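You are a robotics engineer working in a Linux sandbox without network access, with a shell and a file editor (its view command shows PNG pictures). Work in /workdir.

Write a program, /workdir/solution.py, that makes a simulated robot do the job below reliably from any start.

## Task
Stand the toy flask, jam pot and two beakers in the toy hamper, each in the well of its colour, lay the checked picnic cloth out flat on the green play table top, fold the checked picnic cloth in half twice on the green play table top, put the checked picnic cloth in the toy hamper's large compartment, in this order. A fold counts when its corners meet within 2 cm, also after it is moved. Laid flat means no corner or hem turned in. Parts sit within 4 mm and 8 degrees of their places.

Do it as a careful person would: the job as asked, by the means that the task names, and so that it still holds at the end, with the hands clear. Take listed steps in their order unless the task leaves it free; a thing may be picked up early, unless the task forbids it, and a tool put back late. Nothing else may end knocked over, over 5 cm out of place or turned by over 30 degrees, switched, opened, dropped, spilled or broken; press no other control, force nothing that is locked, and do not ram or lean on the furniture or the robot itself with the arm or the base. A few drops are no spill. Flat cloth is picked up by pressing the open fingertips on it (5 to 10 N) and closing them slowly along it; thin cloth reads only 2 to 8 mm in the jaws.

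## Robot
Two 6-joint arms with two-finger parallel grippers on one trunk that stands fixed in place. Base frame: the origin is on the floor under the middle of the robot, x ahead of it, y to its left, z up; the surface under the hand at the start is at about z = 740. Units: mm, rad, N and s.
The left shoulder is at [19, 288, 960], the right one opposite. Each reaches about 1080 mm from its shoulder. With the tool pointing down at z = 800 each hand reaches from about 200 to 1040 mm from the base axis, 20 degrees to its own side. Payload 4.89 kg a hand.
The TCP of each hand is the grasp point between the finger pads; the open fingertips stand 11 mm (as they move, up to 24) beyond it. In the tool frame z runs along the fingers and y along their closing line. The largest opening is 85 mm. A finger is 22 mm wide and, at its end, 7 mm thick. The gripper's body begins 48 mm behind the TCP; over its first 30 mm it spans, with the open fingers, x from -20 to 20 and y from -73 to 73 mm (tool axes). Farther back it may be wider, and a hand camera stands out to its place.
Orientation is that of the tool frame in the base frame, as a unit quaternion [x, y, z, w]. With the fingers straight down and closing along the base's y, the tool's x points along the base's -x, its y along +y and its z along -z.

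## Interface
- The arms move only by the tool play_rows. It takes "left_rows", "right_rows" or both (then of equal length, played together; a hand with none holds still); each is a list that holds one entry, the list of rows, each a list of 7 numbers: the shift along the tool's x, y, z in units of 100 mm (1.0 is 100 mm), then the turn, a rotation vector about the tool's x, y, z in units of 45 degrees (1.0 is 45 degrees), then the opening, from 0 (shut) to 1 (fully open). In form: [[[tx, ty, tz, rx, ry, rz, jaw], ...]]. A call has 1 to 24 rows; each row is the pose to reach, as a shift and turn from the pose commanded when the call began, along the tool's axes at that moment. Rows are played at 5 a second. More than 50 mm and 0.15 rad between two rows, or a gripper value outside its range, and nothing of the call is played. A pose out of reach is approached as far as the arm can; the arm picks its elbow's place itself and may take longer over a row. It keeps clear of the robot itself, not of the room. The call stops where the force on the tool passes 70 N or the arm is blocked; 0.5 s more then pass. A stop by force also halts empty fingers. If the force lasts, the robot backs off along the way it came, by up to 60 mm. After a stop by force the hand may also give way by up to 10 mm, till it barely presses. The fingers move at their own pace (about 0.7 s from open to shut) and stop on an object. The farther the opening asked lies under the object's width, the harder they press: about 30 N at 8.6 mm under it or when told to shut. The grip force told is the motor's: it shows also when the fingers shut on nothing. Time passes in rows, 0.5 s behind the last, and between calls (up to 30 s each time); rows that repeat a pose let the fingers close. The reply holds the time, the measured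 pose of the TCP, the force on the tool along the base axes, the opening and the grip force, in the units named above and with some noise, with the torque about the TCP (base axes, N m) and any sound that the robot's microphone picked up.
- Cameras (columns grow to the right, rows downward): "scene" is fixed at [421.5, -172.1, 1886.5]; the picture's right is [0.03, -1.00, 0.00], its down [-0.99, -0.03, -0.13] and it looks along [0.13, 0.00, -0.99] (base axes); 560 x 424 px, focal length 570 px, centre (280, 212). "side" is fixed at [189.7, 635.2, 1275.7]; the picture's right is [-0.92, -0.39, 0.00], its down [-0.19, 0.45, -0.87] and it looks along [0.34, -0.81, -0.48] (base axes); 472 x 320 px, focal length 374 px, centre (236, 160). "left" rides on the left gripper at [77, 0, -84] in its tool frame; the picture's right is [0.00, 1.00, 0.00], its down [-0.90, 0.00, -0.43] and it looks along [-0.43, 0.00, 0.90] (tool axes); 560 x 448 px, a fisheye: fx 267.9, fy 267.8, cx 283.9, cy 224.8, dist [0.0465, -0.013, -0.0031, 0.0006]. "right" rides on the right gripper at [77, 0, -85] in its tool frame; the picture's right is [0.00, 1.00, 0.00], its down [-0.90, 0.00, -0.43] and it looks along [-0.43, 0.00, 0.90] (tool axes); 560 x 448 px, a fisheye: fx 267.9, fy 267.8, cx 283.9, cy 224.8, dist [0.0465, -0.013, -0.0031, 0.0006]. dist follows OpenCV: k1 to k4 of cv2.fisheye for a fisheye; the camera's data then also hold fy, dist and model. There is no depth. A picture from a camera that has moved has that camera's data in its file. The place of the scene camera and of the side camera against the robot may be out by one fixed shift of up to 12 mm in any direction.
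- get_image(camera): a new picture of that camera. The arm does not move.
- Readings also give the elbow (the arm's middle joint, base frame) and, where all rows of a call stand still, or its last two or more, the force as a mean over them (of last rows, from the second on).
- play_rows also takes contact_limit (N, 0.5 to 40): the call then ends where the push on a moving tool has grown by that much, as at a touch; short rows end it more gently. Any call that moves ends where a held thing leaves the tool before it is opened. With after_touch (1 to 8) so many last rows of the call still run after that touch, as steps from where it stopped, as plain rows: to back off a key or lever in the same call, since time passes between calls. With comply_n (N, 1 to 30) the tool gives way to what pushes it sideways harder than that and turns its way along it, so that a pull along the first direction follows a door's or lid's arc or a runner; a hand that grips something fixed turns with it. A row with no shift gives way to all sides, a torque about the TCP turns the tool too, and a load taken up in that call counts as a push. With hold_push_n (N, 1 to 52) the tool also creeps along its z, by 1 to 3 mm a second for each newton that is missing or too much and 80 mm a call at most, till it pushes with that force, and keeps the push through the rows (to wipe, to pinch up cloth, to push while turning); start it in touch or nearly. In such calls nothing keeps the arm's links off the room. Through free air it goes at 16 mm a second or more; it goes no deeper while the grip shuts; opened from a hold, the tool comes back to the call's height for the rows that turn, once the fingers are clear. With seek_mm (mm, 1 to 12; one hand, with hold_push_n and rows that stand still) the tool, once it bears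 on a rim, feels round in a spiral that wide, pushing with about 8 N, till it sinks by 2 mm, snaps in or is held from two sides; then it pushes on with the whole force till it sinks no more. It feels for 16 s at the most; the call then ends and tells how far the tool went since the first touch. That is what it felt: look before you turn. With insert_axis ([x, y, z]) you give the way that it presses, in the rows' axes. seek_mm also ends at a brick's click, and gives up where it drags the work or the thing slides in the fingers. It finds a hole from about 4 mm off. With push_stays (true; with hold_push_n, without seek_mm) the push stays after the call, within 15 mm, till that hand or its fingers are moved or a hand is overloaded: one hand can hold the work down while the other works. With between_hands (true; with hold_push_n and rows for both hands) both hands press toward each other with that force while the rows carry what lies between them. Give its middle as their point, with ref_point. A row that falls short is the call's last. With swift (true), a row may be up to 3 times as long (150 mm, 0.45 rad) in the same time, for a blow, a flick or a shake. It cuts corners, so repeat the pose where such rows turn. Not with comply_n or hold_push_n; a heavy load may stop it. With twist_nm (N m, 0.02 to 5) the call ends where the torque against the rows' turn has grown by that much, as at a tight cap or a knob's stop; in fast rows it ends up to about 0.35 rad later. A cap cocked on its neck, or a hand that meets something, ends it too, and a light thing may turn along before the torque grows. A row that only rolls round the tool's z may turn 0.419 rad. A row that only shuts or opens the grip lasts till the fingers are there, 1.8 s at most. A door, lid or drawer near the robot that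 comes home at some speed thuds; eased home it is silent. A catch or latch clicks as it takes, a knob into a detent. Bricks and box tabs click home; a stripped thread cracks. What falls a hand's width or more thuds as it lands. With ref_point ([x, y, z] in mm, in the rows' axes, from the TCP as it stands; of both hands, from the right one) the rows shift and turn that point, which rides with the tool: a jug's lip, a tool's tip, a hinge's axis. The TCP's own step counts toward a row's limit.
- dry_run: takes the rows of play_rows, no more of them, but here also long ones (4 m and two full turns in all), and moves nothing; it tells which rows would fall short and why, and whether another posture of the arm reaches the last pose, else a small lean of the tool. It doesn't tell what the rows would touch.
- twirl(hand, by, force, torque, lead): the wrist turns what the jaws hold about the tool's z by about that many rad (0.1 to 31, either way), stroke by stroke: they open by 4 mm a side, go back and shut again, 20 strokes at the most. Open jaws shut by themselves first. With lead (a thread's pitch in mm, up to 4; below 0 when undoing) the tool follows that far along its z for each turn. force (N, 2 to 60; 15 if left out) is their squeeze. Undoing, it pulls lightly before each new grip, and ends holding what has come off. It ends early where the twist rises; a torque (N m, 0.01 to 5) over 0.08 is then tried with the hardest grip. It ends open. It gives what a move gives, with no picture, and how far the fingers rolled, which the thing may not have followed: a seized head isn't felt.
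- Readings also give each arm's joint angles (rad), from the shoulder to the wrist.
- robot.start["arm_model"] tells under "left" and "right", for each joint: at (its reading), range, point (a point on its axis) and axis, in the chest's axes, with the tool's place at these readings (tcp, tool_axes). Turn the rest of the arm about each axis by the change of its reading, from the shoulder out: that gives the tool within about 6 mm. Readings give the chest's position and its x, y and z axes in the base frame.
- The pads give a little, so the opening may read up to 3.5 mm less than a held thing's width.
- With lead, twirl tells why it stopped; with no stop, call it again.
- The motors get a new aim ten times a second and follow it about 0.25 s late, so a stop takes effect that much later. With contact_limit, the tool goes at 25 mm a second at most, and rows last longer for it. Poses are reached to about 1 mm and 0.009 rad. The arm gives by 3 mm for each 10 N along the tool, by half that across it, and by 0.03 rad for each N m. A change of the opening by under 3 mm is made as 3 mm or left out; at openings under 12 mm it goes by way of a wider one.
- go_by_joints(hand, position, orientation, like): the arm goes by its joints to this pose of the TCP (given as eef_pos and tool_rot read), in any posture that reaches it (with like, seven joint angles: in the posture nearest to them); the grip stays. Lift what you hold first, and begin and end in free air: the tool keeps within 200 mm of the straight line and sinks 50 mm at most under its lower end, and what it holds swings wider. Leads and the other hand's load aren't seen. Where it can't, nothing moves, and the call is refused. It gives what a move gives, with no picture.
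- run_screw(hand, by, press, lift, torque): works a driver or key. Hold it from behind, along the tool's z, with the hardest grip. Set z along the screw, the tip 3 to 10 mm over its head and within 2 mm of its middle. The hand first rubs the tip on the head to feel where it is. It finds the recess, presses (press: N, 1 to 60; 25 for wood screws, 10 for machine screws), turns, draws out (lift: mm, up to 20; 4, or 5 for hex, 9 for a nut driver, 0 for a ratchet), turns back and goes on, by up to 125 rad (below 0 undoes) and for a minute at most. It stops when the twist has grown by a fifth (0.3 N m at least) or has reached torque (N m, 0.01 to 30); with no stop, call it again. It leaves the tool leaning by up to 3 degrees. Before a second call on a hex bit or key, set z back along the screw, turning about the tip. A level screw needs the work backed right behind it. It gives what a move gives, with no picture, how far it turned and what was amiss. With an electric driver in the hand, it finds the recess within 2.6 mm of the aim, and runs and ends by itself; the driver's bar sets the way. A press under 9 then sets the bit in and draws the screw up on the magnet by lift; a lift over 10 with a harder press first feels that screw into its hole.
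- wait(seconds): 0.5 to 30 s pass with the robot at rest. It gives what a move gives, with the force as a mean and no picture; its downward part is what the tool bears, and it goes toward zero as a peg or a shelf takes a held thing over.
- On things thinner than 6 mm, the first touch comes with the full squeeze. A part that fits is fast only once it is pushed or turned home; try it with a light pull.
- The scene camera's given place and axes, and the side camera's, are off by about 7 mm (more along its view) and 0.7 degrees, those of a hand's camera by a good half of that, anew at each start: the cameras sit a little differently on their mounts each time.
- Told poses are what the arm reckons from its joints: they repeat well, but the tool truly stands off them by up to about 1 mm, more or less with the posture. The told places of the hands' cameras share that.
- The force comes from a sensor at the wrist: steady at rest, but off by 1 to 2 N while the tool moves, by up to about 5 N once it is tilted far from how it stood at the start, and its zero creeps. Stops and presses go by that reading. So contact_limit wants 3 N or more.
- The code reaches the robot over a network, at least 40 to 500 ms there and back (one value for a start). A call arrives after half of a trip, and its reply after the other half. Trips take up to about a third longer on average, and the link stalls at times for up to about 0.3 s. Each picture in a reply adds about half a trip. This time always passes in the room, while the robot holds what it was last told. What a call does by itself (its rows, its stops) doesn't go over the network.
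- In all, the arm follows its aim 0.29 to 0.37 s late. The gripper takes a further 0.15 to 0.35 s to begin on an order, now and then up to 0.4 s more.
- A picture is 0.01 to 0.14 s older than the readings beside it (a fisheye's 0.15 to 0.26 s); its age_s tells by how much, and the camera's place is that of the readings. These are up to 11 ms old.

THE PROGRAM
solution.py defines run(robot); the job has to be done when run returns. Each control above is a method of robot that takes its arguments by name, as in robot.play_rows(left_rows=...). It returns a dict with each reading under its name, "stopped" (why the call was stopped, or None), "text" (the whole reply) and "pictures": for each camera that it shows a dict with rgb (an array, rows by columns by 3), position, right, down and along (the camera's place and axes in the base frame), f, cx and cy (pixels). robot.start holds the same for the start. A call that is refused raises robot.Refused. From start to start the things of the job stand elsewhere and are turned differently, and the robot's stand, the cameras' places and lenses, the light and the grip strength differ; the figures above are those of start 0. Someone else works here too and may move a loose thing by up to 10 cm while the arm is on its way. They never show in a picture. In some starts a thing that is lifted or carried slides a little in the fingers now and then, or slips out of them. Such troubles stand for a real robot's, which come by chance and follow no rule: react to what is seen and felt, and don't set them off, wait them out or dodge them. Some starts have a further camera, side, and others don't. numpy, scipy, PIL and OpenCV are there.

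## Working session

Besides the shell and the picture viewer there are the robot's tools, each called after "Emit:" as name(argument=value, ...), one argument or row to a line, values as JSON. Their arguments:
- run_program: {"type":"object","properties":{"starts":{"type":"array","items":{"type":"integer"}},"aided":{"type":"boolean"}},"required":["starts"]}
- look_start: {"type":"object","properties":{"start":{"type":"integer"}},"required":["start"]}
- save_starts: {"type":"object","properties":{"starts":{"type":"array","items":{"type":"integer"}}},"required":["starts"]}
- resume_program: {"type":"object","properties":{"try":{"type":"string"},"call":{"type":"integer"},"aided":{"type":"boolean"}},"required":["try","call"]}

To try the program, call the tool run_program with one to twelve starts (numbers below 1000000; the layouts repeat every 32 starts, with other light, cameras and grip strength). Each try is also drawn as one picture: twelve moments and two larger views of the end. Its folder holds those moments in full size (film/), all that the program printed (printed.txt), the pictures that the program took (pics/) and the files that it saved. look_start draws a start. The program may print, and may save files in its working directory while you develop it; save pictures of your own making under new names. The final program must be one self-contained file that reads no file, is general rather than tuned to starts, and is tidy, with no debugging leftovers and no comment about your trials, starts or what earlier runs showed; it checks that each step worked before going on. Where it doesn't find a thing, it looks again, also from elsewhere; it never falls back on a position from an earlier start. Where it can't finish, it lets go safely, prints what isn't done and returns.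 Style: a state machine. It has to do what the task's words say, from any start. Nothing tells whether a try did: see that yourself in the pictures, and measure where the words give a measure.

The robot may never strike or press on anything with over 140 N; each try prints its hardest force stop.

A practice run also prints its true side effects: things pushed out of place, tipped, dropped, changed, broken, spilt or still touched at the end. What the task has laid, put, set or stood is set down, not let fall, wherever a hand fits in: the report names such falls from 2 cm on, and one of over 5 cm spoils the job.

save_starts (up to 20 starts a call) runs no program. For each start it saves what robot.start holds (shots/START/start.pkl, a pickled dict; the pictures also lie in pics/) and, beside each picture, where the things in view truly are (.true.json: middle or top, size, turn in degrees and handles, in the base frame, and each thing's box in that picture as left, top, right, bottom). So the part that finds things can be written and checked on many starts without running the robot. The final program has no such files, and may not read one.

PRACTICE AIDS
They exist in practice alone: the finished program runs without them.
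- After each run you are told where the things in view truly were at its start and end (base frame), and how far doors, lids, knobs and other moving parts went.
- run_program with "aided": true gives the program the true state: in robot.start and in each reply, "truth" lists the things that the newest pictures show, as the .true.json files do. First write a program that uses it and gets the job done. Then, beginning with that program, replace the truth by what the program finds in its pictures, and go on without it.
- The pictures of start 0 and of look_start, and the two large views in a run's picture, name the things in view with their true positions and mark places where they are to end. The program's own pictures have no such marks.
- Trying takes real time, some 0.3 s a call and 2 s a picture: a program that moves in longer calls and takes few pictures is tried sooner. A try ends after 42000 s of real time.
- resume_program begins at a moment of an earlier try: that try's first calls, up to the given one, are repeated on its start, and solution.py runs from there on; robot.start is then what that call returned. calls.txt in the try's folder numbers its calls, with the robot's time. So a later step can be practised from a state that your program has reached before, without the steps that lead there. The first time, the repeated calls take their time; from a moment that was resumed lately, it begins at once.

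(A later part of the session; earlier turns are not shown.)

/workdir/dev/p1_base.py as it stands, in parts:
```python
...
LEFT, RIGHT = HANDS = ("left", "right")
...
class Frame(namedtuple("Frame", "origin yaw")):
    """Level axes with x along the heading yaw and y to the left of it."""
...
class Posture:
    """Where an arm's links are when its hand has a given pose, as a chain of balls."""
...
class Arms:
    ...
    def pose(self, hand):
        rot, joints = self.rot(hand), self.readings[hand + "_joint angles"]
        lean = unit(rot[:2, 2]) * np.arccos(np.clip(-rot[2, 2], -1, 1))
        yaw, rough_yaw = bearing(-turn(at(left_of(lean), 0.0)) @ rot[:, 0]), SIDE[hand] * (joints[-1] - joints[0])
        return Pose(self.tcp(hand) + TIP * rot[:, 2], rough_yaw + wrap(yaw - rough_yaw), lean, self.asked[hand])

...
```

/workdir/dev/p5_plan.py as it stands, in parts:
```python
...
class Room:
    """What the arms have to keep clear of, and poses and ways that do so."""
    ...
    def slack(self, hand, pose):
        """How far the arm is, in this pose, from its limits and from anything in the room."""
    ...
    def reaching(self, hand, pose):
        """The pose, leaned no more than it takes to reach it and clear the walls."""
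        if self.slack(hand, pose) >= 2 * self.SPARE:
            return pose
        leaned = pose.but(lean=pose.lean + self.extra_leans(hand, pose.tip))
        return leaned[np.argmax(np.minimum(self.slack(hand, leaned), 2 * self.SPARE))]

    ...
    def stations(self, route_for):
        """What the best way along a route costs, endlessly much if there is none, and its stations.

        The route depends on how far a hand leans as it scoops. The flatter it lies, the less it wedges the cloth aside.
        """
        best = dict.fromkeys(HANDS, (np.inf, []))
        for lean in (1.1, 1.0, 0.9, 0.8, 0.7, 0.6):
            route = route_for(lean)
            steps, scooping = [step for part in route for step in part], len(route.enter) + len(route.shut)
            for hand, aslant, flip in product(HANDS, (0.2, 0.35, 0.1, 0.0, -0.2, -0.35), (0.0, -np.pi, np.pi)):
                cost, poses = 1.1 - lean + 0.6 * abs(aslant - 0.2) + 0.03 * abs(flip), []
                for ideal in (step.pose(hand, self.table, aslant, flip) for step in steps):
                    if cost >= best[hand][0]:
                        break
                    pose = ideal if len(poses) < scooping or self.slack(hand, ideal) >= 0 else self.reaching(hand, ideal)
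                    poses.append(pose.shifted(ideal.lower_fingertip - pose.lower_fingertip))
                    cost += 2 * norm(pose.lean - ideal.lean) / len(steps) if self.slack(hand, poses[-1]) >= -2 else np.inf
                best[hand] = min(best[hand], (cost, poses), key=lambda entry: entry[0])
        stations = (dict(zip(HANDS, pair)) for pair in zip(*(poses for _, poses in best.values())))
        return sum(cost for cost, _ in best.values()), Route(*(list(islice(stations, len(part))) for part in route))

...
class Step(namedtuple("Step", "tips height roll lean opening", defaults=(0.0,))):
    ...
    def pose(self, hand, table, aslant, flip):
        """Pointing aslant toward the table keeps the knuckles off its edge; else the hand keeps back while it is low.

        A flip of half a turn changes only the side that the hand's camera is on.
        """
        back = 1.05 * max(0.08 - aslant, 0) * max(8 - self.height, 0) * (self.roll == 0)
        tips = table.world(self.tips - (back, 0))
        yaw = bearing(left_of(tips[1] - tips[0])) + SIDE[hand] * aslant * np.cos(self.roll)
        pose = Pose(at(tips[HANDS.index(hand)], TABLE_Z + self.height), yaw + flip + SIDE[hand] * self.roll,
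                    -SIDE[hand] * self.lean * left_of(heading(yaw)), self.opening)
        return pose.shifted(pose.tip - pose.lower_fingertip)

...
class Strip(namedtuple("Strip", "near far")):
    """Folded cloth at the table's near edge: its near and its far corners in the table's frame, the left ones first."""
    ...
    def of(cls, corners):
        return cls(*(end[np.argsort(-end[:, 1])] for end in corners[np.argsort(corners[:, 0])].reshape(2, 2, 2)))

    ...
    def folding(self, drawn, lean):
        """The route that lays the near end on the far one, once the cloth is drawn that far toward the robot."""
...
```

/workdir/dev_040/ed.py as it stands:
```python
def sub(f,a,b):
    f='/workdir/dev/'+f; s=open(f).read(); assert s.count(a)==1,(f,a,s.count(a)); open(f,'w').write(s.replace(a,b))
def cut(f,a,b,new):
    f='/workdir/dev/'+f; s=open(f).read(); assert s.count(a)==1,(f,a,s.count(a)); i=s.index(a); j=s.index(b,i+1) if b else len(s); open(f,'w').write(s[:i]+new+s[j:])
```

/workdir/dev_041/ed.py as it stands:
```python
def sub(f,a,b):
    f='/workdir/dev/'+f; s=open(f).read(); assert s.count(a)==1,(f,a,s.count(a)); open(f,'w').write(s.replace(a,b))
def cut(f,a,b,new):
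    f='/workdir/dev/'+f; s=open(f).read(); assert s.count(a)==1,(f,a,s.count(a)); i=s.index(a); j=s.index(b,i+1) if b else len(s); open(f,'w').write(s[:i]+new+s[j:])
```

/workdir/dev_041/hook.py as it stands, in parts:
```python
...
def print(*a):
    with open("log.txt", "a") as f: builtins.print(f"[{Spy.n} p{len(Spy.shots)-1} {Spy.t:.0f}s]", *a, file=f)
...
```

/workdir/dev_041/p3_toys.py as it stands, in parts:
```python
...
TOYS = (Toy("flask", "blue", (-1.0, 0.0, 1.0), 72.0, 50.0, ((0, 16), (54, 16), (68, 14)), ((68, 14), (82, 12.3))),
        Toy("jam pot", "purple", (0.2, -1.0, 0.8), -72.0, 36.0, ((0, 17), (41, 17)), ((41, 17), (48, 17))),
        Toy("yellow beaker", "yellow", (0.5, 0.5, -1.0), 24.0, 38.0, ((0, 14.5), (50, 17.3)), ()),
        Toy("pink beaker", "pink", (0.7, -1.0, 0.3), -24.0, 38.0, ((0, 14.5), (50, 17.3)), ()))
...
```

```bash
cd /workdir/dev; cat p1_base.py; cat fe2.py; cat b.sh lim.py hook.py
```

```text
"""Packs the toy hamper: four toys into their wells, then the picnic cloth, laid flat and folded twice.

The cloth is always handled in one way: a ridge is pinched up, lifted till the cloth hangs, and drawn down a
slope so that the cloth settles behind it. Held at two neighbouring corners it comes down flat; held on its
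middle line it comes down folded in half.

Lengths are in mm and angles in rad. Hands are aimed by their tip, the point between the ends of the shut fingers.
"""
from collections import Counter, namedtuple
from contextlib import suppress
from enum import Enum
from functools import cached_property, partial
from itertools import combinations, islice, permutations, product

import cv2
import numpy as np
from scipy.ndimage import gaussian_filter1d
from scipy.optimize import least_squares
from scipy.spatial.transform import Rotation

LEFT, RIGHT = HANDS = ("left", "right")
SIDE = {LEFT: 1.0, RIGHT: -1.0}
UP = np.array([0.0, 0.0, 1.0])
LEVEL_AXES = np.eye(3)[:2]

# The robot
TIP = 24.0
FULL_OPENING = 85.0
FINGER_HALF_WIDTH = 11.0
ARM_GIVE = 0.33
ARM_BASE = {LEFT: np.array([60.0, 420.0, 960.0]), RIGHT: np.array([60.0, -420.0, 960.0])}
UPPER_ARM, FOREARM, WRIST_LINK, WRIST_OFFSET, WRIST_TO_TIP = 425.0, 392.0, 100.0, 134.0, 266.0
SHORTEST_STRETCH, LONGEST_STRETCH = 200.0, 810.0
WIDEST_ROLL = 2.9
CHEST_HALF = np.array([160.0, 520.0])
CAMERA_MOUNT = np.array([77.0, 0.0, -84.0 - TIP])

# The table, which stands in a corner of the room
TABLE_Z = 740.0
TABLE_HALF = np.array([250.0, 410.0])
GAP_TO_BACK_WALL, GAP_TO_SIDE_WALL, GAP_TO_SILL, SILL_Z = 5.0, 25.0, -15.0, 855.0
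TRAVEL_Z = TABLE_Z + 105

# The hamper, in its own frame
HAMPER_HALF = np.array([130.0, 100.0])
HAMPER_FLOOR_Z, WELL_RIM_Z, HAMPER_RIM_Z = TABLE_Z + 4, TABLE_Z + 18, TABLE_Z + 30
WELL_ROW_X, WELL_RADIUS = -97.0, 18.5
COMPARTMENT, COMPARTMENT_HALF = np.array([31.0, 0.0]), np.array([94.0, 96.0])
HAMPER_WALLS = [((x, 0), (2, 100)) for x in (-128, -65, 128)] + [((0, y), (130, 2)) for y in (-98, 98)]

# The cloth
CLOTH_SIDE, CHECK_PERIOD = 290.0, 19.7
FOLD_PINCH, CORNER_PINCH, CORNER_INSET = 34.0, 46.0, 35.0
OPEN_END_OVERHANG, FOLD_OVERHANG, GRIP_OFF_EDGE = 18.5, 27.0, 12.5


class Trouble(Exception):
    """A step did not go as planned; the state machine looks again and goes on from what it sees."""


# ---------------------------------------------------------------------------------------- geometry

def norm(v):
    return np.sqrt(np.sum(np.square(v), axis=-1))


def unit(v):
    v = np.asarray(v, float)
    return v / np.maximum(norm(v), 1e-9)[..., None]


def at(point, z):
    """The point, or the points, put at height z."""
    x, y = np.moveaxis(np.asarray(point, float)[..., :2], -1, 0)
    return np.stack(np.broadcast_arrays(x, y, z), axis=-1)


def heading(angle):
    return np.stack([np.cos(angle), np.sin(angle)], axis=-1)


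def bearing(v):
    return np.arctan2(v[..., 1], v[..., 0])


def left_of(v):
    return np.stack([-v[..., 1], v[..., 0]], axis=-1)


def wrap(angle):
    return (angle + np.pi) % (2 * np.pi) - np.pi


def ramp(value, low, high):
    return np.clip((value - low) / (high - low), 0.0, 1.0)


def turn(vector):
    """The matrix, or the matrices, of the rotation vector."""
    vector = np.array(vector, float)
    return Rotation.from_rotvec(vector.reshape(-1, 3)).as_matrix().reshape(vector.shape + (3,))


def spaced(polygon, spacing, measured=None):
    """Points at even steps round the polygon; the steps may be measured on another picture of it."""
    measured = polygon if measured is None else measured
    lengths = np.concatenate([[0.0], np.cumsum(norm(np.roll(measured, -1, axis=0) - measured))])
    steps = np.arange(0.0, lengths[-1], spacing)
    return np.column_stack([np.interp(steps, lengths, [*column, column[0]]) for column in np.transpose(polygon)])


def side_middles(polygon):
    return (polygon + np.roll(polygon, -1, axis=0)) / 2


class Frame(namedtuple("Frame", "origin yaw")):
    """Level axes with x along the heading yaw and y to the left of it."""

    def world(self, local):
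        local, ahead = np.asarray(local, float), heading(self.yaw)
        return self.origin + local[..., :1] * ahead + local[..., 1:2] * left_of(ahead)

    def local(self, world):
        offset, ahead = np.asarray(world, float)[..., :2] - self.origin, heading(self.yaw)
        return np.stack([offset @ ahead, offset @ left_of(ahead)], axis=-1)

    def beyond(self, half, world):
        """How far the points lie outside the rectangle of that half size; below zero inside it."""
        return np.max(np.abs(self.local(world)) - half, axis=-1)


def rotated(v, angle):
    return Frame(np.zeros(2), angle).world(v)


# ---------------------------------------------------------------------------------------- the arms

class Pose:
    """A hand's pose and opening, or an array of them.

    With no lean the fingers point down and close across the heading yaw. The lean is a level vector: the way
    that the fingers are swung and the angle of that swing.
    """

    def __init__(self, tip, yaw, lean=(0.0, 0.0), opening=FULL_OPENING):
        columns = [*np.moveaxis(np.asarray(tip, float), -1, 0), yaw, *np.moveaxis(np.asarray(lean), -1, 0), opening]
        self.numbers = np.stack(np.broadcast_arrays(*columns), axis=-1)
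        self.tip, self.yaw, self.lean, self.opening = self.split(self.numbers)

    @staticmethod
    def split(numbers):
        return numbers[..., :3], numbers[..., 3], numbers[..., 4:6], numbers[..., 6]

    def __getitem__(self, index):
        return Pose(*self.split(self.numbers[index]))

    def but(self, **changes):
        return Pose(**{"tip": self.tip, "yaw": self.yaw, "lean": self.lean, "opening": self.opening, **changes})

    def shifted(self, shift):
        return self.but(tip=self.tip + shift)

    @cached_property
    def rot(self):
        ahead = heading(self.yaw)
        upright = np.stack([at(-ahead, 0.0), at(left_of(ahead), 0.0), at(0 * ahead, -1.0)], axis=-1)
        return turn(at(-left_of(self.lean), 0.0)) @ upright

    @property
    def lower_fingertip(self):
        drawn_back = 13 * (self.opening / FULL_OPENING) ** 2
        return self.tip + self.rot @ (0.0, -np.sign(self.rot[2, 1]) * self.opening / 2, -drawn_back)


PARKED = {LEFT: Pose((500, 440, 980), -0.6), RIGHT: Pose((520, -370, 1000), 0.3)}


def shifted(station, shifts):
    return {hand: pose.shifted(shifts[hand]) for hand, pose in station.items()}


def path_through(poses, stations, step):
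    """Row by row, the poses by hand that lead straight from each station to the next."""
    rows = {hand: [] for hand in poses}
    for station in stations:
        goals = {hand: station.get(hand, pose) for hand, pose in poses.items()}
        shift, swing, lean, _ = Pose.split(np.array([goals[hand].numbers - poses[hand].numbers for hand in poses]))
        count = int(np.ceil(max(1.0, *(norm(shift) / step), *((np.abs(swing) + norm(lean)) / 0.13))))
        for hand, goal in goals.items():
            rows[hand].append(np.linspace(poses[hand].but(opening=goal.opening).numbers, goal.numbers, count + 1)[1:])
        poses = goals
    return {hand: Pose(*Pose.split(np.vstack(rows[hand]))) for hand in poses}


class Posture:
    """Where an arm's links are when its hand has a given pose, as a chain of balls."""

    # Finger balls: distance behind the tip, offset when shut, and offset for each mm of opening
    FINGERS = ((14, 3, 0.5), (58, 22, 0.35), (87, 42, 0.12))
    RADII = np.array([13, 13, 18, 18, 23, 23, 24, 25, 40, 42, 46, 52, 50, 52, 50, 56, 48, 46, 50, 66,
                      100, 80, 80, 75, 105], float)
    FINGERTIPS, HAND, HAND_AND_WRIST = 4, 11, 16

    def __init__(self, hand, pose):
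        base, tip = ARM_BASE[hand], pose.tip
        across, closing, along = np.moveaxis(pose.rot, -1, 0)
        centre = tip - WRIST_TO_TIP * along
        distance = np.maximum(norm((centre - base)[..., :2]), WRIST_OFFSET + 1)
        angle = bearing(centre - base) + SIDE[hand] * np.arcsin(WRIST_OFFSET / distance)
        out, inward = at(heading(angle), 0.0), at(-SIDE[hand] * left_of(heading(angle)), 0.0)

        def raised(line):
            return unit(UP * np.sum(line * out, axis=-1, keepdims=True) - out * line[..., 2:])

        link = raised(along)
        second = centre - WRIST_LINK * link
        first = second - WRIST_OFFSET * inward
        stretch, line = norm(first - base), unit(first - base)
        reach = np.minimum((UPPER_ARM ** 2 - FOREARM ** 2 + stretch ** 2) / (2 * stretch), UPPER_ARM)[..., None]
        elbow = base + reach * line + np.sqrt(UPPER_ARM ** 2 - reach ** 2) * raised(line)
        roll = np.arctan2(np.sum(link * closing, axis=-1), -np.sum(link * across, axis=-1))
        roll = angle - pose.yaw + wrap(roll - angle + pose.yaw)
        self.slack = np.min([stretch - SHORTEST_STRETCH, LONGEST_STRETCH - stretch, 100 * (WIDEST_ROLL - np.abs(roll)),
                             300 * (0.92 - np.abs(np.sum(along * inward, axis=-1)))], axis=0)
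        self.balls = np.stack([
            *(tip - back * along + way * (shut + gain * pose.opening[..., None]) * closing
              for back, shut, gain in self.FINGERS for way in (1, -1)),
            tip + pose.rot @ CAMERA_MOUNT, tip + 50 * across - 138 * along,
            *(tip - back * along for back in (112, 160, 210)),
            centre, (centre + second) / 2, second, (first + second) / 2, first,
            *(first + (elbow - first) * part for part in (0.25, 0.5, 0.75, 1.0)),
            *(elbow + WRIST_OFFSET * inward + (base - elbow) * part for part in (0.0, 0.25, 0.5, 0.75, 1.0)),
        ], axis=-2)


def gap_between(balls, others):
    """The room between two arms."""
    distances = norm(balls[..., :, None, :] - others[..., None, :, :])
    return np.min(distances - Posture.RADII[:, None] - Posture.RADII, axis=(-2, -1))


class Arms:
    """The robot's controls in terms of poses in the base frame."""

    ROWS_IN_A_CALL = 24

    def __init__(self, robot):
        self.robot = robot
        self.readings = dict(robot.start)
        self.asked = {hand: min(self.width(hand), FULL_OPENING) for hand in HANDS}
        self.mount_error = np.zeros(6)

    def rot(self, hand):
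        return Rotation.from_quat(self.readings[hand + "_tool_rot"]).as_matrix()

    def tcp(self, hand):
        return np.array(self.readings[hand + "_eef_pos"], float)

    def width(self, hand):
        return float(self.readings[hand + "_width"])

    def pose(self, hand):
        rot, joints = self.rot(hand), self.readings[hand + "_joint angles"]
        lean = unit(rot[:2, 2]) * np.arccos(np.clip(-rot[2, 2], -1, 1))
        yaw, rough_yaw = bearing(-turn(at(left_of(lean), 0.0)) @ rot[:, 0]), SIDE[hand] * (joints[-1] - joints[0])
        return Pose(self.tcp(hand) + TIP * rot[:, 2], rough_yaw + wrap(yaw - rough_yaw), lean, self.asked[hand])

    def poses(self, hands=HANDS):
        return {hand: self.pose(hand) for hand in hands}

    def look(self, camera=RIGHT):
        picture = self.robot.get_image(camera=camera)["pictures"][camera]
        return View(picture, self.mount_error if camera == RIGHT else np.zeros(6))

    def move(self, *stations, step=42.0, hold=0, **options):
        """Goes through the stations, each a Pose by hand, and stays for so many rows; tells of a touch."""
        poses = self.poses([hand for hand in HANDS if any(hand in station for station in stations)])
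        path = path_through(poses, [*stations, *[{}] * hold], step)
        for first in range(0, len(next(iter(path.values())).tip), self.ROWS_IN_A_CALL):
            if first and "hold_push_n" in options:
                path = {hand: rows.shifted((self.pose(hand).tip - rows.tip[first - 1]) * UP) for hand, rows in path.items()}
            if self.play({hand: rows[first:first + self.ROWS_IN_A_CALL] for hand, rows in path.items()}, options):
                return True
        return False

    def play(self, path, options):
        try:
            reply = self.robot.play_rows(**{hand + "_rows": [self.rows(hand, path[hand])] for hand in path}, **options)
        except self.robot.Refused as refusal:
            raise Trouble(f"a move was refused: {refusal}") from refusal
        self.readings.update(reply)
        self.asked.update({hand: float(rows.opening[-1]) for hand, rows in path.items()})
        why = reply["stopped"]
        if why and "contact_limit" in options and "as was asked" in why:
            return True
        if why:
            raise Trouble(why)
        for hand, rows in path.items():
            off = norm(self.pose(hand).tip - rows.tip[-1]) + 150 * np.linalg.norm(self.rot(hand) - rows.rot[-1])
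            if off > 14 and "hold_push_n" not in options:
                raise Trouble(f"the {hand} hand fell short of its pose")
        return False

    def rows(self, hand, poses):
        rot = self.rot(hand)
        shifts = (poses.tip - TIP * poses.rot[..., 2] - self.tcp(hand)) @ rot
        turns = Rotation.from_matrix(rot.T @ poses.rot).as_rotvec()
        return np.column_stack([shifts / 100, turns / (np.pi / 4), poses.opening / FULL_OPENING]).round(5).tolist()
import time
exec(''.join(open(f).read() for f in('p1_base.py','p2_vision.py','p3_toys.py','p4_cloth.py','p5_plan.py','p6_job.py')))
for hx,hy in ((500,-117),(500,83),(600,-17),(600,83),(650,-167),(650,33),(700,-17),(750,33),(800,83),(850,33)):
    h=Frame(np.array([hx,hy],float),0.); T=Frame(h.origin+[75,-268],0.); job=Job.__new__(Job); job.room=R=Room(T,h); R.stood=list(TOYS); print(hx,hy)
    for job.cloth_steps_done,half in((2,np.array([149,74.])),(3,np.array([74,74.]))):
        row=[]; t0=time.time()
        for y in (45,20,0,-40,-80,-120,-150):
            c=half*list(product((-1,1),repeat=2))+(half[0]-job.overhang-250,y); cost,route,drawn=job.next_route(Strip.of(c))
            row.append('%d:'%y+('%.1f'%cost+'d'*(drawn>0)+' '.join('(%.1f %.1f)'%(norm(p.lean),np.arcsin(unit(p.lean)[0])) for p in route.enter[0].values()).replace('0.','.').replace(') (',',') if np.isfinite(cost) else '-'))
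        print('  ',' '.join(row),'%.0fs'%(time.time()-t0))
cd /workdir/dev; cat p1_base.py p2_vision.py p3_toys.py p4_cloth.py p5_plan.py p6_job.py $1 hook.py > ../solution.py; python3 -m py_compile ../solution.py

def _see(self, plain=Job.see_cloth):
    state = plain(self)
    if state in (State.LAY_FLAT, State.SMOOTH, State.UNCURL) and Spy.t > (1100 if state is State.LAY_FLAT else 1150) or Spy.t > 1450: return State.DONE
    return state
Job.see_cloth = _see
def _folded(self, cloth, folds, plain=Job.is_folded):
    ok, c = plain(self, cloth, folds), TC()
    if c is not None:
        D = norm(c[:, None] - c); print("SPREAD %.0f" % (D.max() if folds == 2 else min(max(D[0, 1], D[2, 3]), max(D[0, 3], D[1, 2]))), ok)
    return ok
Job.is_folded = _folded


import time, builtins, traceback, pickle
np.set_printoptions(precision=1, suppress=True, linewidth=250, legacy="1.25")
class Spy:
    n = 0; t = 0; truth = {}; t0 = time.time(); shots = []
    def __init__(s, robot):
        s.r = robot; s.start = robot.start; s.Refused = robot.Refused; s.see(robot.start)
    def see(s, rep):
        Spy.t = rep.get("time_s", Spy.t)
        b = [t for t in rep.get("truth", []) if t["name"] == "toy beaker"]
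        for t in rep.get("truth", []): Spy.truth[t["name"]] = t
        if b: Spy.truth["beakers"] = b
    def __getattr__(s, name):
        def call(**kw):
            rep = getattr(s.r, name)(**kw); Spy.n += 1; s.see(rep)
            extra = [l[:110] for l in rep["text"].split("\n") if l and not l.startswith(("left_", "right_", "time_s", "chest", "left joints", "right joints", "stops so far", "hardest press")) and "as was asked" not in l]
            if extra and name != "get_image": print("  !", rep.get("left_width"), rep.get("right_width"), extra)
            if name == "get_image":
                Spy.shots.append(dict(n=Spy.n, cam=kw["camera"], truth=rep.get("truth")))
            return rep
        return call
def print(*a):
    with open("log.txt", "a") as f: builtins.print(f"[{Spy.n} p{len(Spy.shots)-1} {Spy.t:.0f}s]", *a, file=f)
def TC():
    t = Spy.truth.get("checked picnic cloth")
    return np.array(t["own_corners"]) if t else None
def TS():
    t = Spy.truth.get("checked picnic cloth")
    return " ".join("%d,%d,%d" % (c[0], c[1], c[2] - 740) for c in t["own_corners"]) + f" open {t['lies_open']} top {t['top_z']-740:.0f}" if t else ""
def TID(p):
    c = TC()
    if c is None: return "?"
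    d = norm(c[:, :2] - p); return int(d.argmin()) if d.min() < 20 else "-"
def SNAP(job, tag):
    if Spy.truth:
        job.arms.look("side" if "side" in job.arms.robot.start.get("pictures", {}) else "scene"); print(" ", tag, TS())
def PICS(job, tag):
    if Spy.truth:
        for h in HANDS: job.arms.look(h)
    print(" ", tag, [job.arms.width(h) for h in HANDS], TS())
run_plain = run
def run(robot):
    try: run_plain(Spy(robot))
    except Exception: print("CRASH", traceback.format_exc()[-900:]); builtins.print("CRASH")
    print("real", int(time.time() - Spy.t0))
    pickle.dump(dict(shots=Spy.shots, keep=KEEP), open("shots.pkl", "wb"))
KEEP = {}
```

```bash
cd /workdir/dev; cat > fe3.py <<'E'
import time,sys
exec(''.join(open(f).read() for f in('p1_base.py','p2_vision.py','p3_toys.py','p4_cloth.py','p5_plan.py','p6_job.py')))
np.set_printoptions(precision=0,suppress=True,linewidth=200)
hx,hy=500,83
h=Frame(np.array([hx,hy],float),0.); T=Frame(h.origin+[75,-268],0.); R=Room(T,h); R.stood=list(TOYS)
half=np.array([149,74.])
for y in (45,0,-40,-80,-150):
  c=half*list(product((-1,1),repeat=2))+(half[0]-18.5-250,y); s=Strip.of(c)
  for hand in HANDS:
    for lean in (1.1,.8,.6):
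      r=s.folding(0,lean); steps=r.enter+r.shut
      print(y,hand,lean,[ (a,int(min(R.slack(hand,st.pose(hand,T,a,0.)) for st in steps)),int(min(Posture(hand,st.pose(hand,T,a,0.)).slack for st in steps))) for a in (.35,.2,0,-.2,-.35,-.5)])
E
python3 fe3.py; grep -n "class Step" -A28 ../dev_041/p5_plan.py; grep -n "def stations" -A28 ../dev_041/p5_plan.py;  grep -n "def scoop" -A12 ../dev_041/p5_plan.py
```

```text
45 left 1.1 [(0.35, -24, 78), (0.2, -2, 66), (0, -9, 29), (-0.2, -23, 12), (-0.35, -37, 8), (-0.5, -39, 9)]
45 left 0.8 [(0.35, -23, 84), (0.2, -3, 85), (0, 0, 92), (-0.2, -3, 70), (-0.35, -5, 63), (-0.5, -5, 60)]
45 left 0.6 [(0.35, -14, 108), (0.2, 2, 111), (0, 19, 120), (-0.2, 17, 119), (-0.35, 14, 111), (-0.5, 5, 107)]
45 right 1.1 [(0.35, -199, -155), (0.2, -110, -110), (0, -54, -54), (-0.2, -21, -7), (-0.35, -23, 26), (-0.5, -23, 57)]
45 right 0.8 [(0.35, -158, -158), (0.2, -124, -124), (0, -78, -78), (-0.2, -44, -44), (-0.35, -19, -19), (-0.5, -5, 4)]
45 right 0.6 [(0.35, -130, -130), (0.2, -107, -107), (0, -73, -73), (-0.2, -48, -48), (-0.35, -29, -29), (-0.5, -10, -10)]
0 left 1.1 [(0.35, -19, 118), (0.2, -16, 88), (0, -12, 43), (-0.2, -21, 18), (-0.35, -23, 10), (-0.5, -23, 8)]
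0 left 0.8 [(0.35, -17, 126), (0.2, 3, 127), (0, 0, 103), (-0.2, -3, 77), (-0.35, -5, 66), (-0.5, -5, 61)]
0 left 0.6 [(0.35, -9, 150), (0.2, 7, 152), (0, 19, 148), (-0.2, 17, 125), (-0.35, 16, 114), (-0.5, 16, 108)]
0 right 1.1 [(0.35, -183, -141), (0.2, -95, -95), (0, -42, -42), (-0.2, -21, 1), (-0.35, -23, 32), (-0.5, -23, 60)]
0 right 0.8 [(0.35, -159, -159), (0.2, -119, -119), (0, -78, -78), (-0.2, -43, -43), (-0.35, -19, -19), (-0.5, -5, 3)]
0 right 0.6 [(0.35, -143, -143), (0.2, -115, -115), (0, -79, -79), (-0.2, -54, -54), (-0.35, -35, -35), (-0.5, -17, -17)]
-40 left 1.1 [(0.35, -17, 152), (0.2, -23, 106), (0, -38, 56), (-0.2, -38, 25), (-0.35, -33, 13), (-0.5, -45, 8)]
-40 left 0.8 [(0.35, -13, 158), (0.2, -5, 154), (0, -18, 113), (-0.2, -20, 84), (-0.35, -14, 70), (-0.5, -5, 62)]
-40 left 0.6 [(0.35, -5, 160), (0.2, 12, 176), (0, 19, 155), (-0.2, 17, 130), (-0.35, 16, 118), (-0.5, 16, 110)]
-40 right 1.1 [(0.35, -139, -118), (0.2, -75, -75), (0, -30, -26), (-0.2, -21, 14), (-0.35, -25, 42), (-0.5, -23, 68)]
-40 right 0.8 [(0.35, -145, -145), (0.2, -111, -111), (0, -71, -71), (-0.2, -37, -37), (-0.35, -15, -15), (-0.5, -5, 5)]
-40 right 0.6 [(0.35, -140, -140), (0.2, -111, -111), (0, -79, -79), (-0.2, -53, -53), (-0.35, -35, -35), (-0.5, -18, -18)]
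-80 left 1.1 [(0.35, -22, 149), (0.2, -32, 122), (0, -56, 68), (-0.2, -61, 32), (-0.35, -74, 17), (-0.5, -72, 9)]
-80 left 0.8 [(0.35, -9, 154), (0.2, -5, 165), (0, -19, 122), (-0.2, -21, 90), (-0.35, -15, 74), (-0.5, -5, 64)]
-80 left 0.6 [(0.35, -1, 156), (0.2, 16, 172), (0, 19, 161), (-0.2, 17, 135), (-0.35, 16, 121), (-0.5, 16, 112)]
-80 right 1.1 [(0.35, -99, -91), (0.2, -59, -51), (0, -44, -5), (-0.2, -51, 32), (-0.35, -55, 57), (-0.5, -53, 79)]
-80 right 0.8 [(0.35, -129, -129), (0.2, -96, -96), (0, -57, -57), (-0.2, -26, -26), (-0.35, -6, -6), (-0.5, -5, 12)]
-80 right 0.6 [(0.35, -128, -128), (0.2, -104, -104), (0, -74, -74), (-0.2, -49, -49), (-0.35, -32, -32), (-0.5, -17, -17)]
-150 left 1.1 [(0.35, -27, 144), (0.2, -46, 146), (0, -69, 88), (-0.2, -74, 46), (-0.35, -70, 25), (-0.5, -51, 13)]
-150 left 0.8 [(0.35, -4, 149), (0.2, -3, 163), (0, -8, 136), (-0.2, -3, 101), (-0.35, -5, 82), (-0.5, -5, 69)]
-150 left 0.6 [(0.35, 3, 150), (0.2, 21, 165), (0, 19, 172), (-0.2, 17, 144), (-0.35, 16, 128), (-0.5, 16, 116)]
-150 right 1.1 [(0.35, -101, -34), (0.2, -110, 0), (0, -114, 39), (-0.2, -110, 71), (-0.35, -109, 91), (-0.5, -107, 109)]
-150 right 0.8 [(0.35, -85, -85), (0.2, -56, -56), (0, -24, -22), (-0.2, -38, 3), (-0.35, -44, 20), (-0.5, -44, 34)]
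-150 right 0.6 [(0.35, -100, -100), (0.2, -77, -77), (0, -50, -50), (-0.2, -31, -28), (-0.35, -18, -14), (-0.5, -5, -2)]
354:class Step(namedtuple("Step", "tips height roll lean opening", defaults=(0.0, SIDE_LEAN, 0.0))):
355-    """Both hands as they lean in to hold a cloth's side edges by their faces; the roll turns the held end over.
356-
357-    The tips are given in the table's frame, the left one first.
358-    """
359-
360-    def pose(self, hand, table, flip):
361-        """A flip of half a turn changes only the side that the hand's camera is on."""
362-        tips = table.world(self.tips)
363-        across = unit(tips[0] - tips[1])
364-        return Pose(at(tips[HANDS.index(hand)], TABLE_Z + self.height), bearing(-left_of(across)) + flip + SIDE[hand] * self.roll,
365-                    -SIDE[hand] * self.lean * across, self.opening)
366-
367-    def opened(self, opening, out=0.0, up=0.0):
368-        """The step with the jaws opened away from the lower fingertips, and these moved out and up."""
369-        inward, rise = rotated((opening / 2, -13 * (opening / FULL_OPENING) ** 2), self.lean)
370-        return self._replace(tips=self.tips + (out - inward) * OUTWARD, height=self.height + up + rise, opening=opening)
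371-
372-    def leaving(self, rise):
373-        """Steps that draw the lower fingertips out from under the cloth, with the upper ones well clear of it."""
374-        return [self.opened(13.0, 3), self.opened(34.0, 3), self.opened(34.0, 19, rise), self.opened(34.0, 32, rise + 35)]
375-
376-
377-Route = namedtuple("Route", "enter shut lift land leave")
378-OUTWARD = np.array([(0.0, 1.0), (0.0, -1.0)])
379-
380-
381-class Strip(namedtuple("Strip", "near far")):
382-    """Folded cloth at the table's near edge: its near and its far corners in the table's frame, the left ones first."""
173:    def stations(self, route):
174-        """How much the hands' leans have to differ from the route's, endlessly if that won't do, and its stations.
175-
176-        A hand keeps one lean while it scoops, and its lower finger passes the table's edge where the route has it.
177-        """
178-        steps, best = [step for part in route for step in part], dict.fromkeys(HANDS, (np.inf, []))
179-        ahead = heading(self.table.yaw)
180-        for hand, back, share, flip in product(HANDS, (0.0, 0.15, 0.25, 0.35), (1.0, 0.85, 0.7), (0.0, -np.pi, np.pi)):
181-            cost, poses = 0.05 * abs(flip) + 1.5 * (1 - share) + back, []
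182-            for ideal in (step.pose(hand, self.table, flip) for step in steps):
183-                if cost >= best[hand][0]:
184-                    break
185-                if len(poses) < len(route.enter) + len(route.shut):
186-                    pose = ideal.but(lean=share * ideal.lean - back * ahead)
187-                    shift = at(-1.3 * back * max(TABLE_Z + 8 - ideal.lower_pad[2], 0) * ahead, 0)
188-                else:
189-                    pose, shift = ideal if self.slack(hand, ideal) >= 0 else self.reaching(hand, ideal), 0
190-                poses.append(pose.shifted(ideal.lower_pad - pose.lower_pad + shift))
191-                cost += 2 * norm(pose.lean - ideal.lean) / len(steps) if self.slack(hand, poses[-1]) >= -2 else np.inf
192-            best[hand] = min(best[hand], (cost, poses), key=lambda entry: entry[0])
193-        stations = (dict(zip(HANDS, pair)) for pair in zip(*(poses for _, poses in best.values())))
194-        return sum(cost for cost, _ in best.values()), Route(*(list(islice(stations, len(part))) for part in route))
195-
196-    def places(self, hold, tips):
197-        """Frames, each with a cost, in which the cloth fits on the table and the tips reach, now and next time."""
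198-        origins = Map(self.table, TABLE_HALF, 12.0).points[..., :2].reshape(-1, 1, 2)
199-        border, places = np.vstack([spaced(np.array(hold.footprint), 30.0), hold.footprint]), []
200-        border = np.vstack([border, border.mean(axis=0)])
201-        for yaw in self.table.yaw + np.radians((0, 15) if hold.dip else np.arange(-180, 180, 15)):
396:    def scoop(self, inset, widest):
397-        """Steps that bring the lower fingertips under the side edges, and steps that raise them as the jaws shut."""
398-        held = Step(self.tips(inset), 1.0)
399-        return ([held.opened(widest, out, up) for out, up in ((inset + 11, 13), (inset + 11, -18), (0, -18))],
400-                [held.opened(opening, 0, max(-0.35 * opening, -18)) for opening in (*np.arange(widest - 6, 13, -6), 14.0, 0.0)])
401-
402-    def folding(self, drawn):
403-        """The route that lays the near end on the far one, once the cloth is drawn that far toward the robot."""
404-        tips, along = self.tips(11), unit(self.far - self.near)
405-        beyond_tips = (tips - self.near)[:, :1] - 4 + drawn / 30
406-        start, end = tips - (drawn, 0), self.far - 11 * OUTWARD - along * beyond_tips - (drawn, 0)
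407-        rising = [(-0.06, 50, 0.4, 0.85)] if drawn else [(0.03, 18, 0.25, 0.8), (0.16, 56, 0.8, 0.9)]
408-        lift, land = ([Step(start + part * (end - start) - 3 * np.sin(roll) * OUTWARD, height, roll, lean)
```

```bash
cd /workdir/dev; cat > ed9.py <<'E'
from ed import *
sub('p5_plan.py','''        """Pointing aslant toward the table keeps the knuckles off its edge; else the hand keeps back while it is low.

        A flip of half a turn changes only the side that the hand's camera is on.
        """
        back = 1.05 * max(0.08 - aslant, 0) * max(8 - self.height, 0) * (self.roll == 0)
''','''        """Pointing aslant toward the table keeps the knuckles off its edge; else the hand dips less and keeps back.

        A flip of half a turn changes only the side that the hand's camera is on.
        """
        height = self.height + 0.8 * min(aslant, 0) * min(self.height, 0)
        back = 1.25 * max(0.08 - aslant, 0) * max(8 - height, 0) * (self.roll == 0)
''')
sub('p5_plan.py','TABLE_Z + self.height), yaw + flip','TABLE_Z + height), yaw + flip')
sub('p5_plan.py','(0.2, 0.35, 0.1, 0.0, -0.2, -0.35)','(0.2, 0.35, 0.1, 0.0, -0.2, -0.35, -0.45)')
E
python3 ed9.py; python3 fe2.py
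```

```text
500 -117
   45:0.7(.7 .2,1.1 .2) 20:0.7(.6 .2,1.1 .2) 0:0.7(.6 .2,1.1 .2) -40:0.6(.6 .2,1.1 .2) -80:0.9(.7 .2,.9 .3) -120:1.1(.7 .2,.8 .2) -150:1.4(.7 .2,.7 .2) 5s
   45:0.5(.6 .2,1.1 .2) 20:0.5(.6 .2,1.1 .2) 0:0.5(.6 .2,1.1 .2) -40:0.5(.6 .2,1.1 .2) -80:0.7(.7 .2,.9 .3) -120:0.7(.7 .2,.8 .2) -150:0.9(.7 .2,.7 .2) 2s
500 83
   45:- 20:- 0:- -40:- -80:- -120:- -150:- 11s
   45:1.1(.8 .1,.8 -.5) 20:0.8(1.0 .2,.8 -.5) 0:0.8(1.0 .2,.8 -.5) -40:1.1(.7 .2,.8 -.5) -80:1.2(.7 .2,.8 -.5) -120:- -150:- 2s
600 -17
   45:0.7(.7 .1,1.1 .2) 20:0.4(1.0 .3,1.1 .2) 0:0.3(1.0 .3,1.1 .2) -40:0.4(1.0 .3,1.1 .2) -80:1.0(.9 .3,.9 .3) -120:1.2(.8 .2,.8 .2) -150:1.4(.8 .2,.7 .2) 4s
   45:0.1(1.0 .2,1.1 .2) 20:0.1(1.0 .2,1.1 .2) 0:0.2(.9 .2,1.1 .2) -40:0.2(1.0 .3,1.1 .2) -80:0.6(.9 .3,.9 .3) -120:0.7(.8 .2,.8 .2) -150:0.8(.8 .2,.7 .2) 1s
600 83
   45:1.2(.7 .1,.9 .1) 20:0.7(1.0 .3,.9 .1) 0:0.6(1.0 .3,.9 .1) -40:0.6(1.1 .3,.9 .2) -80:1.0(1.0 .3,.8 .2) -120:1.4(1.0 .3,.6 .2) -150:- 4s
   45:0.4(1.1 .2,.8 .1) 20:0.4(1.1 .2,.8 .1) 0:0.4(1.1 .2,.8 .1) -40:0.3(1.0 .2,.9 .2) -80:0.6(.9 .2,.8 .2) -120:0.8(.9 .2,.6 .2) -150:- 1s
650 -167
   45:0.8(.8 -.3,1.1 .2) 20:0.8(.8 -.3,1.1 .2) 0:0.8(.9 .3,1.1 .2) -40:1.0d(.6 .1,1.1 .2) -80:1.5d(.7 .2,.9 .3) -120:- -150:- 13s
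   45:0.1(1.0 .2,1.1 .2) 20:0.2(1.0 .3,1.1 .2) 0:0.3(.9 .3,1.1 .2) -40:0.4(.8 .3,1.1 .2) -80:0.7(.7 .2,.9 .3) -120:0.8(.7 .2,.8 .2) -150:0.9(.7 .2,.7 .2) 1s
650 33
   45:0.8(.7 .0,1.1 .2) 20:0.6(.8 .1,1.1 .2) 0:0.3(1.0 .3,1.1 .2) -40:0.5(1.1 .3,1.1 .3) -80:0.9(1.0 .3,.9 .3) -120:1.3(.9 .2,.6 .2) -150:1.7d(1.0 .3,.6 .3) 5s
   45:0.0(1.1 .2,1.1 .2) 20:0.0(1.1 .2,1.1 .2) 0:0.1(1.0 .2,1.1 .2) -40:0.2(1.0 .2,1.1 .3) -80:0.5(.9 .2,.9 .3) -120:0.8(.9 .2,.7 .3) -150:1.0(.8 .2,.6 .3) 1s
700 -17
   45:0.7(.7 .0,1.1 .2) 20:0.8(.8 -.2,1.1 .2) 0:0.4(.9 .1,1.1 .2) -40:0.5(1.0 .2,1.1 .3) -80:1.1(.9 .2,.9 .3) -120:1.6d(.9 .2,.7 .3) -150:2.0d(1.0 .3,.6 .3) 10s
   45:0.0(1.1 .2,1.1 .2) 20:0.1(1.0 .2,1.1 .2) 0:0.1(1.0 .2,1.1 .2) -40:0.2(1.0 .2,1.1 .3) -80:0.5(1.0 .3,.9 .3) -120:0.8(.9 .2,.7 .3) -150:1.0(.8 .2,.6 .3) 1s
750 33
   45:0.8(.8 -.2,1.1 .2) 20:0.8(.8 -.2,1.0 .2) 0:0.6(1.0 .3,1.0 .2) -40:0.7(1.1 .2,.9 .2) -80:1.2(1.0 .2,.8 .3) -120:1.7d(1.0 .2,.6 .3) -150:- 9s
   45:0.0(1.1 .2,1.1 .2) 20:0.1(1.1 .2,1.0 .2) 0:0.1(1.1 .2,1.0 .2) -40:0.2(1.1 .2,.9 .2) -80:0.6(1.0 .2,.8 .3) -120:0.8(1.0 .2,.6 .3) -150:- 1s
800 83
   45:1.4d(.7 .0,1.0 .3) 20:1.5d(.6 -.2,.9 .3) 0:0.9(1.0 .3,.9 .1) -40:0.9(1.1 .2,.8 .2) -80:1.3(1.1 .2,.6 .2) -120:- -150:- 13s
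   45:0.2(1.1 .2,1.0 .3) 20:0.3(1.1 .2,.9 .3) 0:0.3(1.1 .2,.8 .2) -40:0.4(1.1 .2,.8 .2) -80:0.6(1.1 .2,.6 .2) -120:- -150:- 1s
850 33
   45:1.5d(.6 -.2,1.1 .3) 20:1.3d(.8 -.2,.9 .2) 0:1.1d(1.0 .3,.9 .2) -40:1.2d(1.1 .2,.8 .2) -80:- -120:- -150:- 25s
   45:0.1(1.1 .2,1.1 .3) 20:0.2(1.1 .2,.9 .2) 0:0.2(1.1 .2,.9 .2) -40:0.4(1.1 .2,.8 .2) -80:0.6(1.1 .2,.7 .3) -120:- -150:- 1s
```

```bash
cd /workdir/dev; cat > fe3.py <<'E'
import time,sys
exec(''.join(open(f).read() for f in('p1_base.py','p2_vision.py','p3_toys.py','p4_cloth.py','p5_plan.py','p6_job.py')))
np.set_printoptions(precision=0,suppress=True,linewidth=200)
hx,hy=500,83
h=Frame(np.array([hx,hy],float),0.); T=Frame(h.origin+[75,-268],0.); R=Room(T,h); R.stood=list(TOYS)
half=np.array([149,74.])
for y in (20,-40,-80):
  c=half*list(product((-1,1),repeat=2))+(half[0]-18.5-250,y); s=Strip.of(c)
  for hand,lean,a in ((LEFT,.8,.2),(LEFT,.6,.2),(RIGHT,.8,-.45)):
    for flip in (0,-np.pi,np.pi):
      r=s.folding(0,lean); 
      print(y,hand,lean,a,'%.0f'%flip,[[ (int(R.slack(hand,st.pose(hand,T,a,flip))) if k<2 else int(R.slack(hand,R.reaching(hand,st.pose(hand,T,a,flip))))) for st in part] for k,part in enumerate(r)])
E
python3 fe3.py
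```

```text
20 left 0.8 0.2 0 [[5, 5, 8], [8, 7, 6, 5, 4, 3, 2, 0], [9, 40, 38, 33], [25, 25, -3, -6], [-4, -1, -2, 9], [-9, -9, -12]]
20 left 0.8 0.2 -3 [[5, 0, 8], [8, 7, 6, 5, 4, 3, 2, 0], [8, 11, 18, 33], [25, 26, 10, 10], [12, 8, 10, 24], [44, 16, 9]]
20 left 0.8 0.2 3 [[-126, -126, -131], [-131, -130, -130, -129, -129, -128, -128, -127], [-44, -70, -89, -105], [-123, -175, -236, -259], [-259, -259, -260, -260], [-288, -288, -288]]
20 left 0.6 0.2 0 [[10, 10, 13], [13, 12, 11, 9, 8, 8, 7, 5], [11, 51, 61, 35], [25, 25, -3, -6], [-4, -1, -2, 9], [-9, -9, -12]]
20 left 0.6 0.2 -3 [[10, 10, 13], [13, 12, 11, 9, 8, 8, 7, 5], [11, 17, 31, 35], [25, 26, 10, 10], [12, 8, 10, 24], [44, 16, 9]]
20 left 0.6 0.2 3 [[-125, -125, -129], [-129, -128, -128, -128, -127, -127, -126, -126], [-60, -93, -104, -107], [-123, -175, -236, -259], [-259, -259, -260, -260], [-288, -288, -288]]
20 right 0.8 -0.45 0 [[22, 0, 0], [3, 7, 9, 10, 11, 11, 10, 8], [22, 36, 24, 23], [25, 32, 0, -24], [-24, -24, -22, -21], [-40, -40, -40]]
20 right 0.8 -0.45 -3 [[22, 0, 0], [3, 7, 9, 10, 11, 11, 10, 8], [22, 13, 4, -17], [-135, -232, -311, -337], [-337, -338, -336, -335], [-354, -354, -354]]
20 right 0.8 -0.45 3 [[-122, -124, -116], [-116, -117, -117, -118, -118, -119, -120, -121], [4, 13, 15, 23], [25, 32, 27, 13], [16, 22, 24, 36], [71, 41, 23]]
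-40 left 0.8 0.2 0 [[13, 1, -5], [-4, -1, 0, 2, 4, 5, 6, 7], [15, 8, 15, 45], [33, 11, 7, -7], [-4, -4, 0, 1], [-9, -9, -16]]
-40 left 0.8 0.2 -3 [[13, 1, -5], [-4, -1, 0, 2, 4, 5, 6, 7], [15, 8, 15, 45], [33, 23, 27, 13], [17, 22, 22, 36], [71, 41, 23]]
-40 left 0.8 0.2 3 [[-136, -136, -139], [-139, -139, -139, -138, -138, -138, -137, -137], [-55, -77, -90, -104], [-121, -174, -236, -259], [-259, -259, -259, -259], [-290, -290, -290]]
-40 left 0.6 0.2 0 [[17, 17, 20], [19, 18, 17, 16, 15, 14, 13, 12], [19, 29, 40, 47], [33, 11, 7, -7], [-4, -4, 0, 1], [-9, -9, -16]]
-40 left 0.6 0.2 -3 [[17, 17, 20], [19, 18, 17, 16, 15, 14, 13, 12], [19, 29, 40, 47], [33, 23, 27, 13], [17, 22, 22, 36], [71, 41, 23]]
-40 left 0.6 0.2 3 [[-134, -134, -137], [-137, -136, -136, -136, -136, -135, -135, -134], [-69, -101, -108, -106], [-121, -174, -236, -259], [-259, -259, -259, -259], [-290, -290, -290]]
-40 right 0.8 -0.45 0 [[30, 3, 2], [5, 7, 9, 10, 11, 11, 10, 8], [17, 21, 8, 22], [8, 13, 1, -19], [-19, -19, -17, -19], [-35, -35, -35]]
-40 right 0.8 -0.45 -3 [[30, 3, 2], [5, 7, 9, 10, 11, 11, 10, 8], [17, 8, -16, -17], [-29, -228, -306, -332], [-332, -333, -331, -330], [-349, -349, -349]]
-40 right 0.8 -0.45 3 [[-138, -140, -134], [-134, -134, -134, -135, -135, -135, -136, -136], [-7, 14, 8, 22], [8, 13, 15, 13], [15, 19, 16, 8], [54, 41, 23]]
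-80 left 0.8 0.2 0 [[16, -5, 2], [3, 3, 4, 4, 4, 4, 3, 1], [11, 24, 12, 44], [29, 9, 1, -9], [-9, -4, -2, -1], [-12, -12, -21]]
-80 left 0.8 0.2 -3 [[16, -5, 2], [3, 3, 4, 4, 4, 4, 3, 1], [11, 24, 12, 46], [40, 44, 27, 13], [17, 22, 24, 55], [71, 41, 23]]
-80 left 0.8 0.2 3 [[-141, -141, -144], [-144, -143, -143, -143, -143, -142, -142, -142], [-63, -83, -90, -103], [-119, -173, -235, -259], [-259, -258, -259, -259], [-291, -291, -291]]
-80 left 0.6 0.2 0 [[21, 21, 23], [23, 22, 21, 20, 19, 18, 17, 16], [23, 26, 33, 45], [29, 9, 1, -9], [-9, -4, -2, -1], [-12, -12, -21]]
-80 left 0.6 0.2 -3 [[21, 21, 23], [23, 22, 21, 20, 19, 18, 17, 16], [23, 26, 33, 49], [40, 44, 27, 13], [17, 22, 24, 55], [71, 41, 23]]
-80 left 0.6 0.2 3 [[-139, -139, -141], [-141, -141, -141, -140, -140, -140, -140, -139], [-75, -106, -110, -106], [-119, -173, -235, -259], [-259, -258, -259, -259], [-291, -291, -291]]
-80 right 0.8 -0.45 0 [[3, 3, 3], [5, 7, 9, 10, 11, 9, 7, 3], [18, 11, 11, 12], [11, 13, 0, -18], [-18, -19, -19, -20], [-32, -32, -32]]
-80 right 0.8 -0.45 -3 [[3, 3, 3], [5, 7, 9, 10, 11, 9, 7, 3], [18, 7, -12, -24], [-40, -217, -302, -328], [-328, -330, -326, -324], [-346, -346, -346]]
-80 right 0.8 -0.45 3 [[-147, -149, -144], [-144, -144, -144, -144, -144, -144, -145, -145], [-16, 12, 11, 12], [11, 13, 13, 15], [12, 17, 14, 11], [26, 26, 23]]
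```

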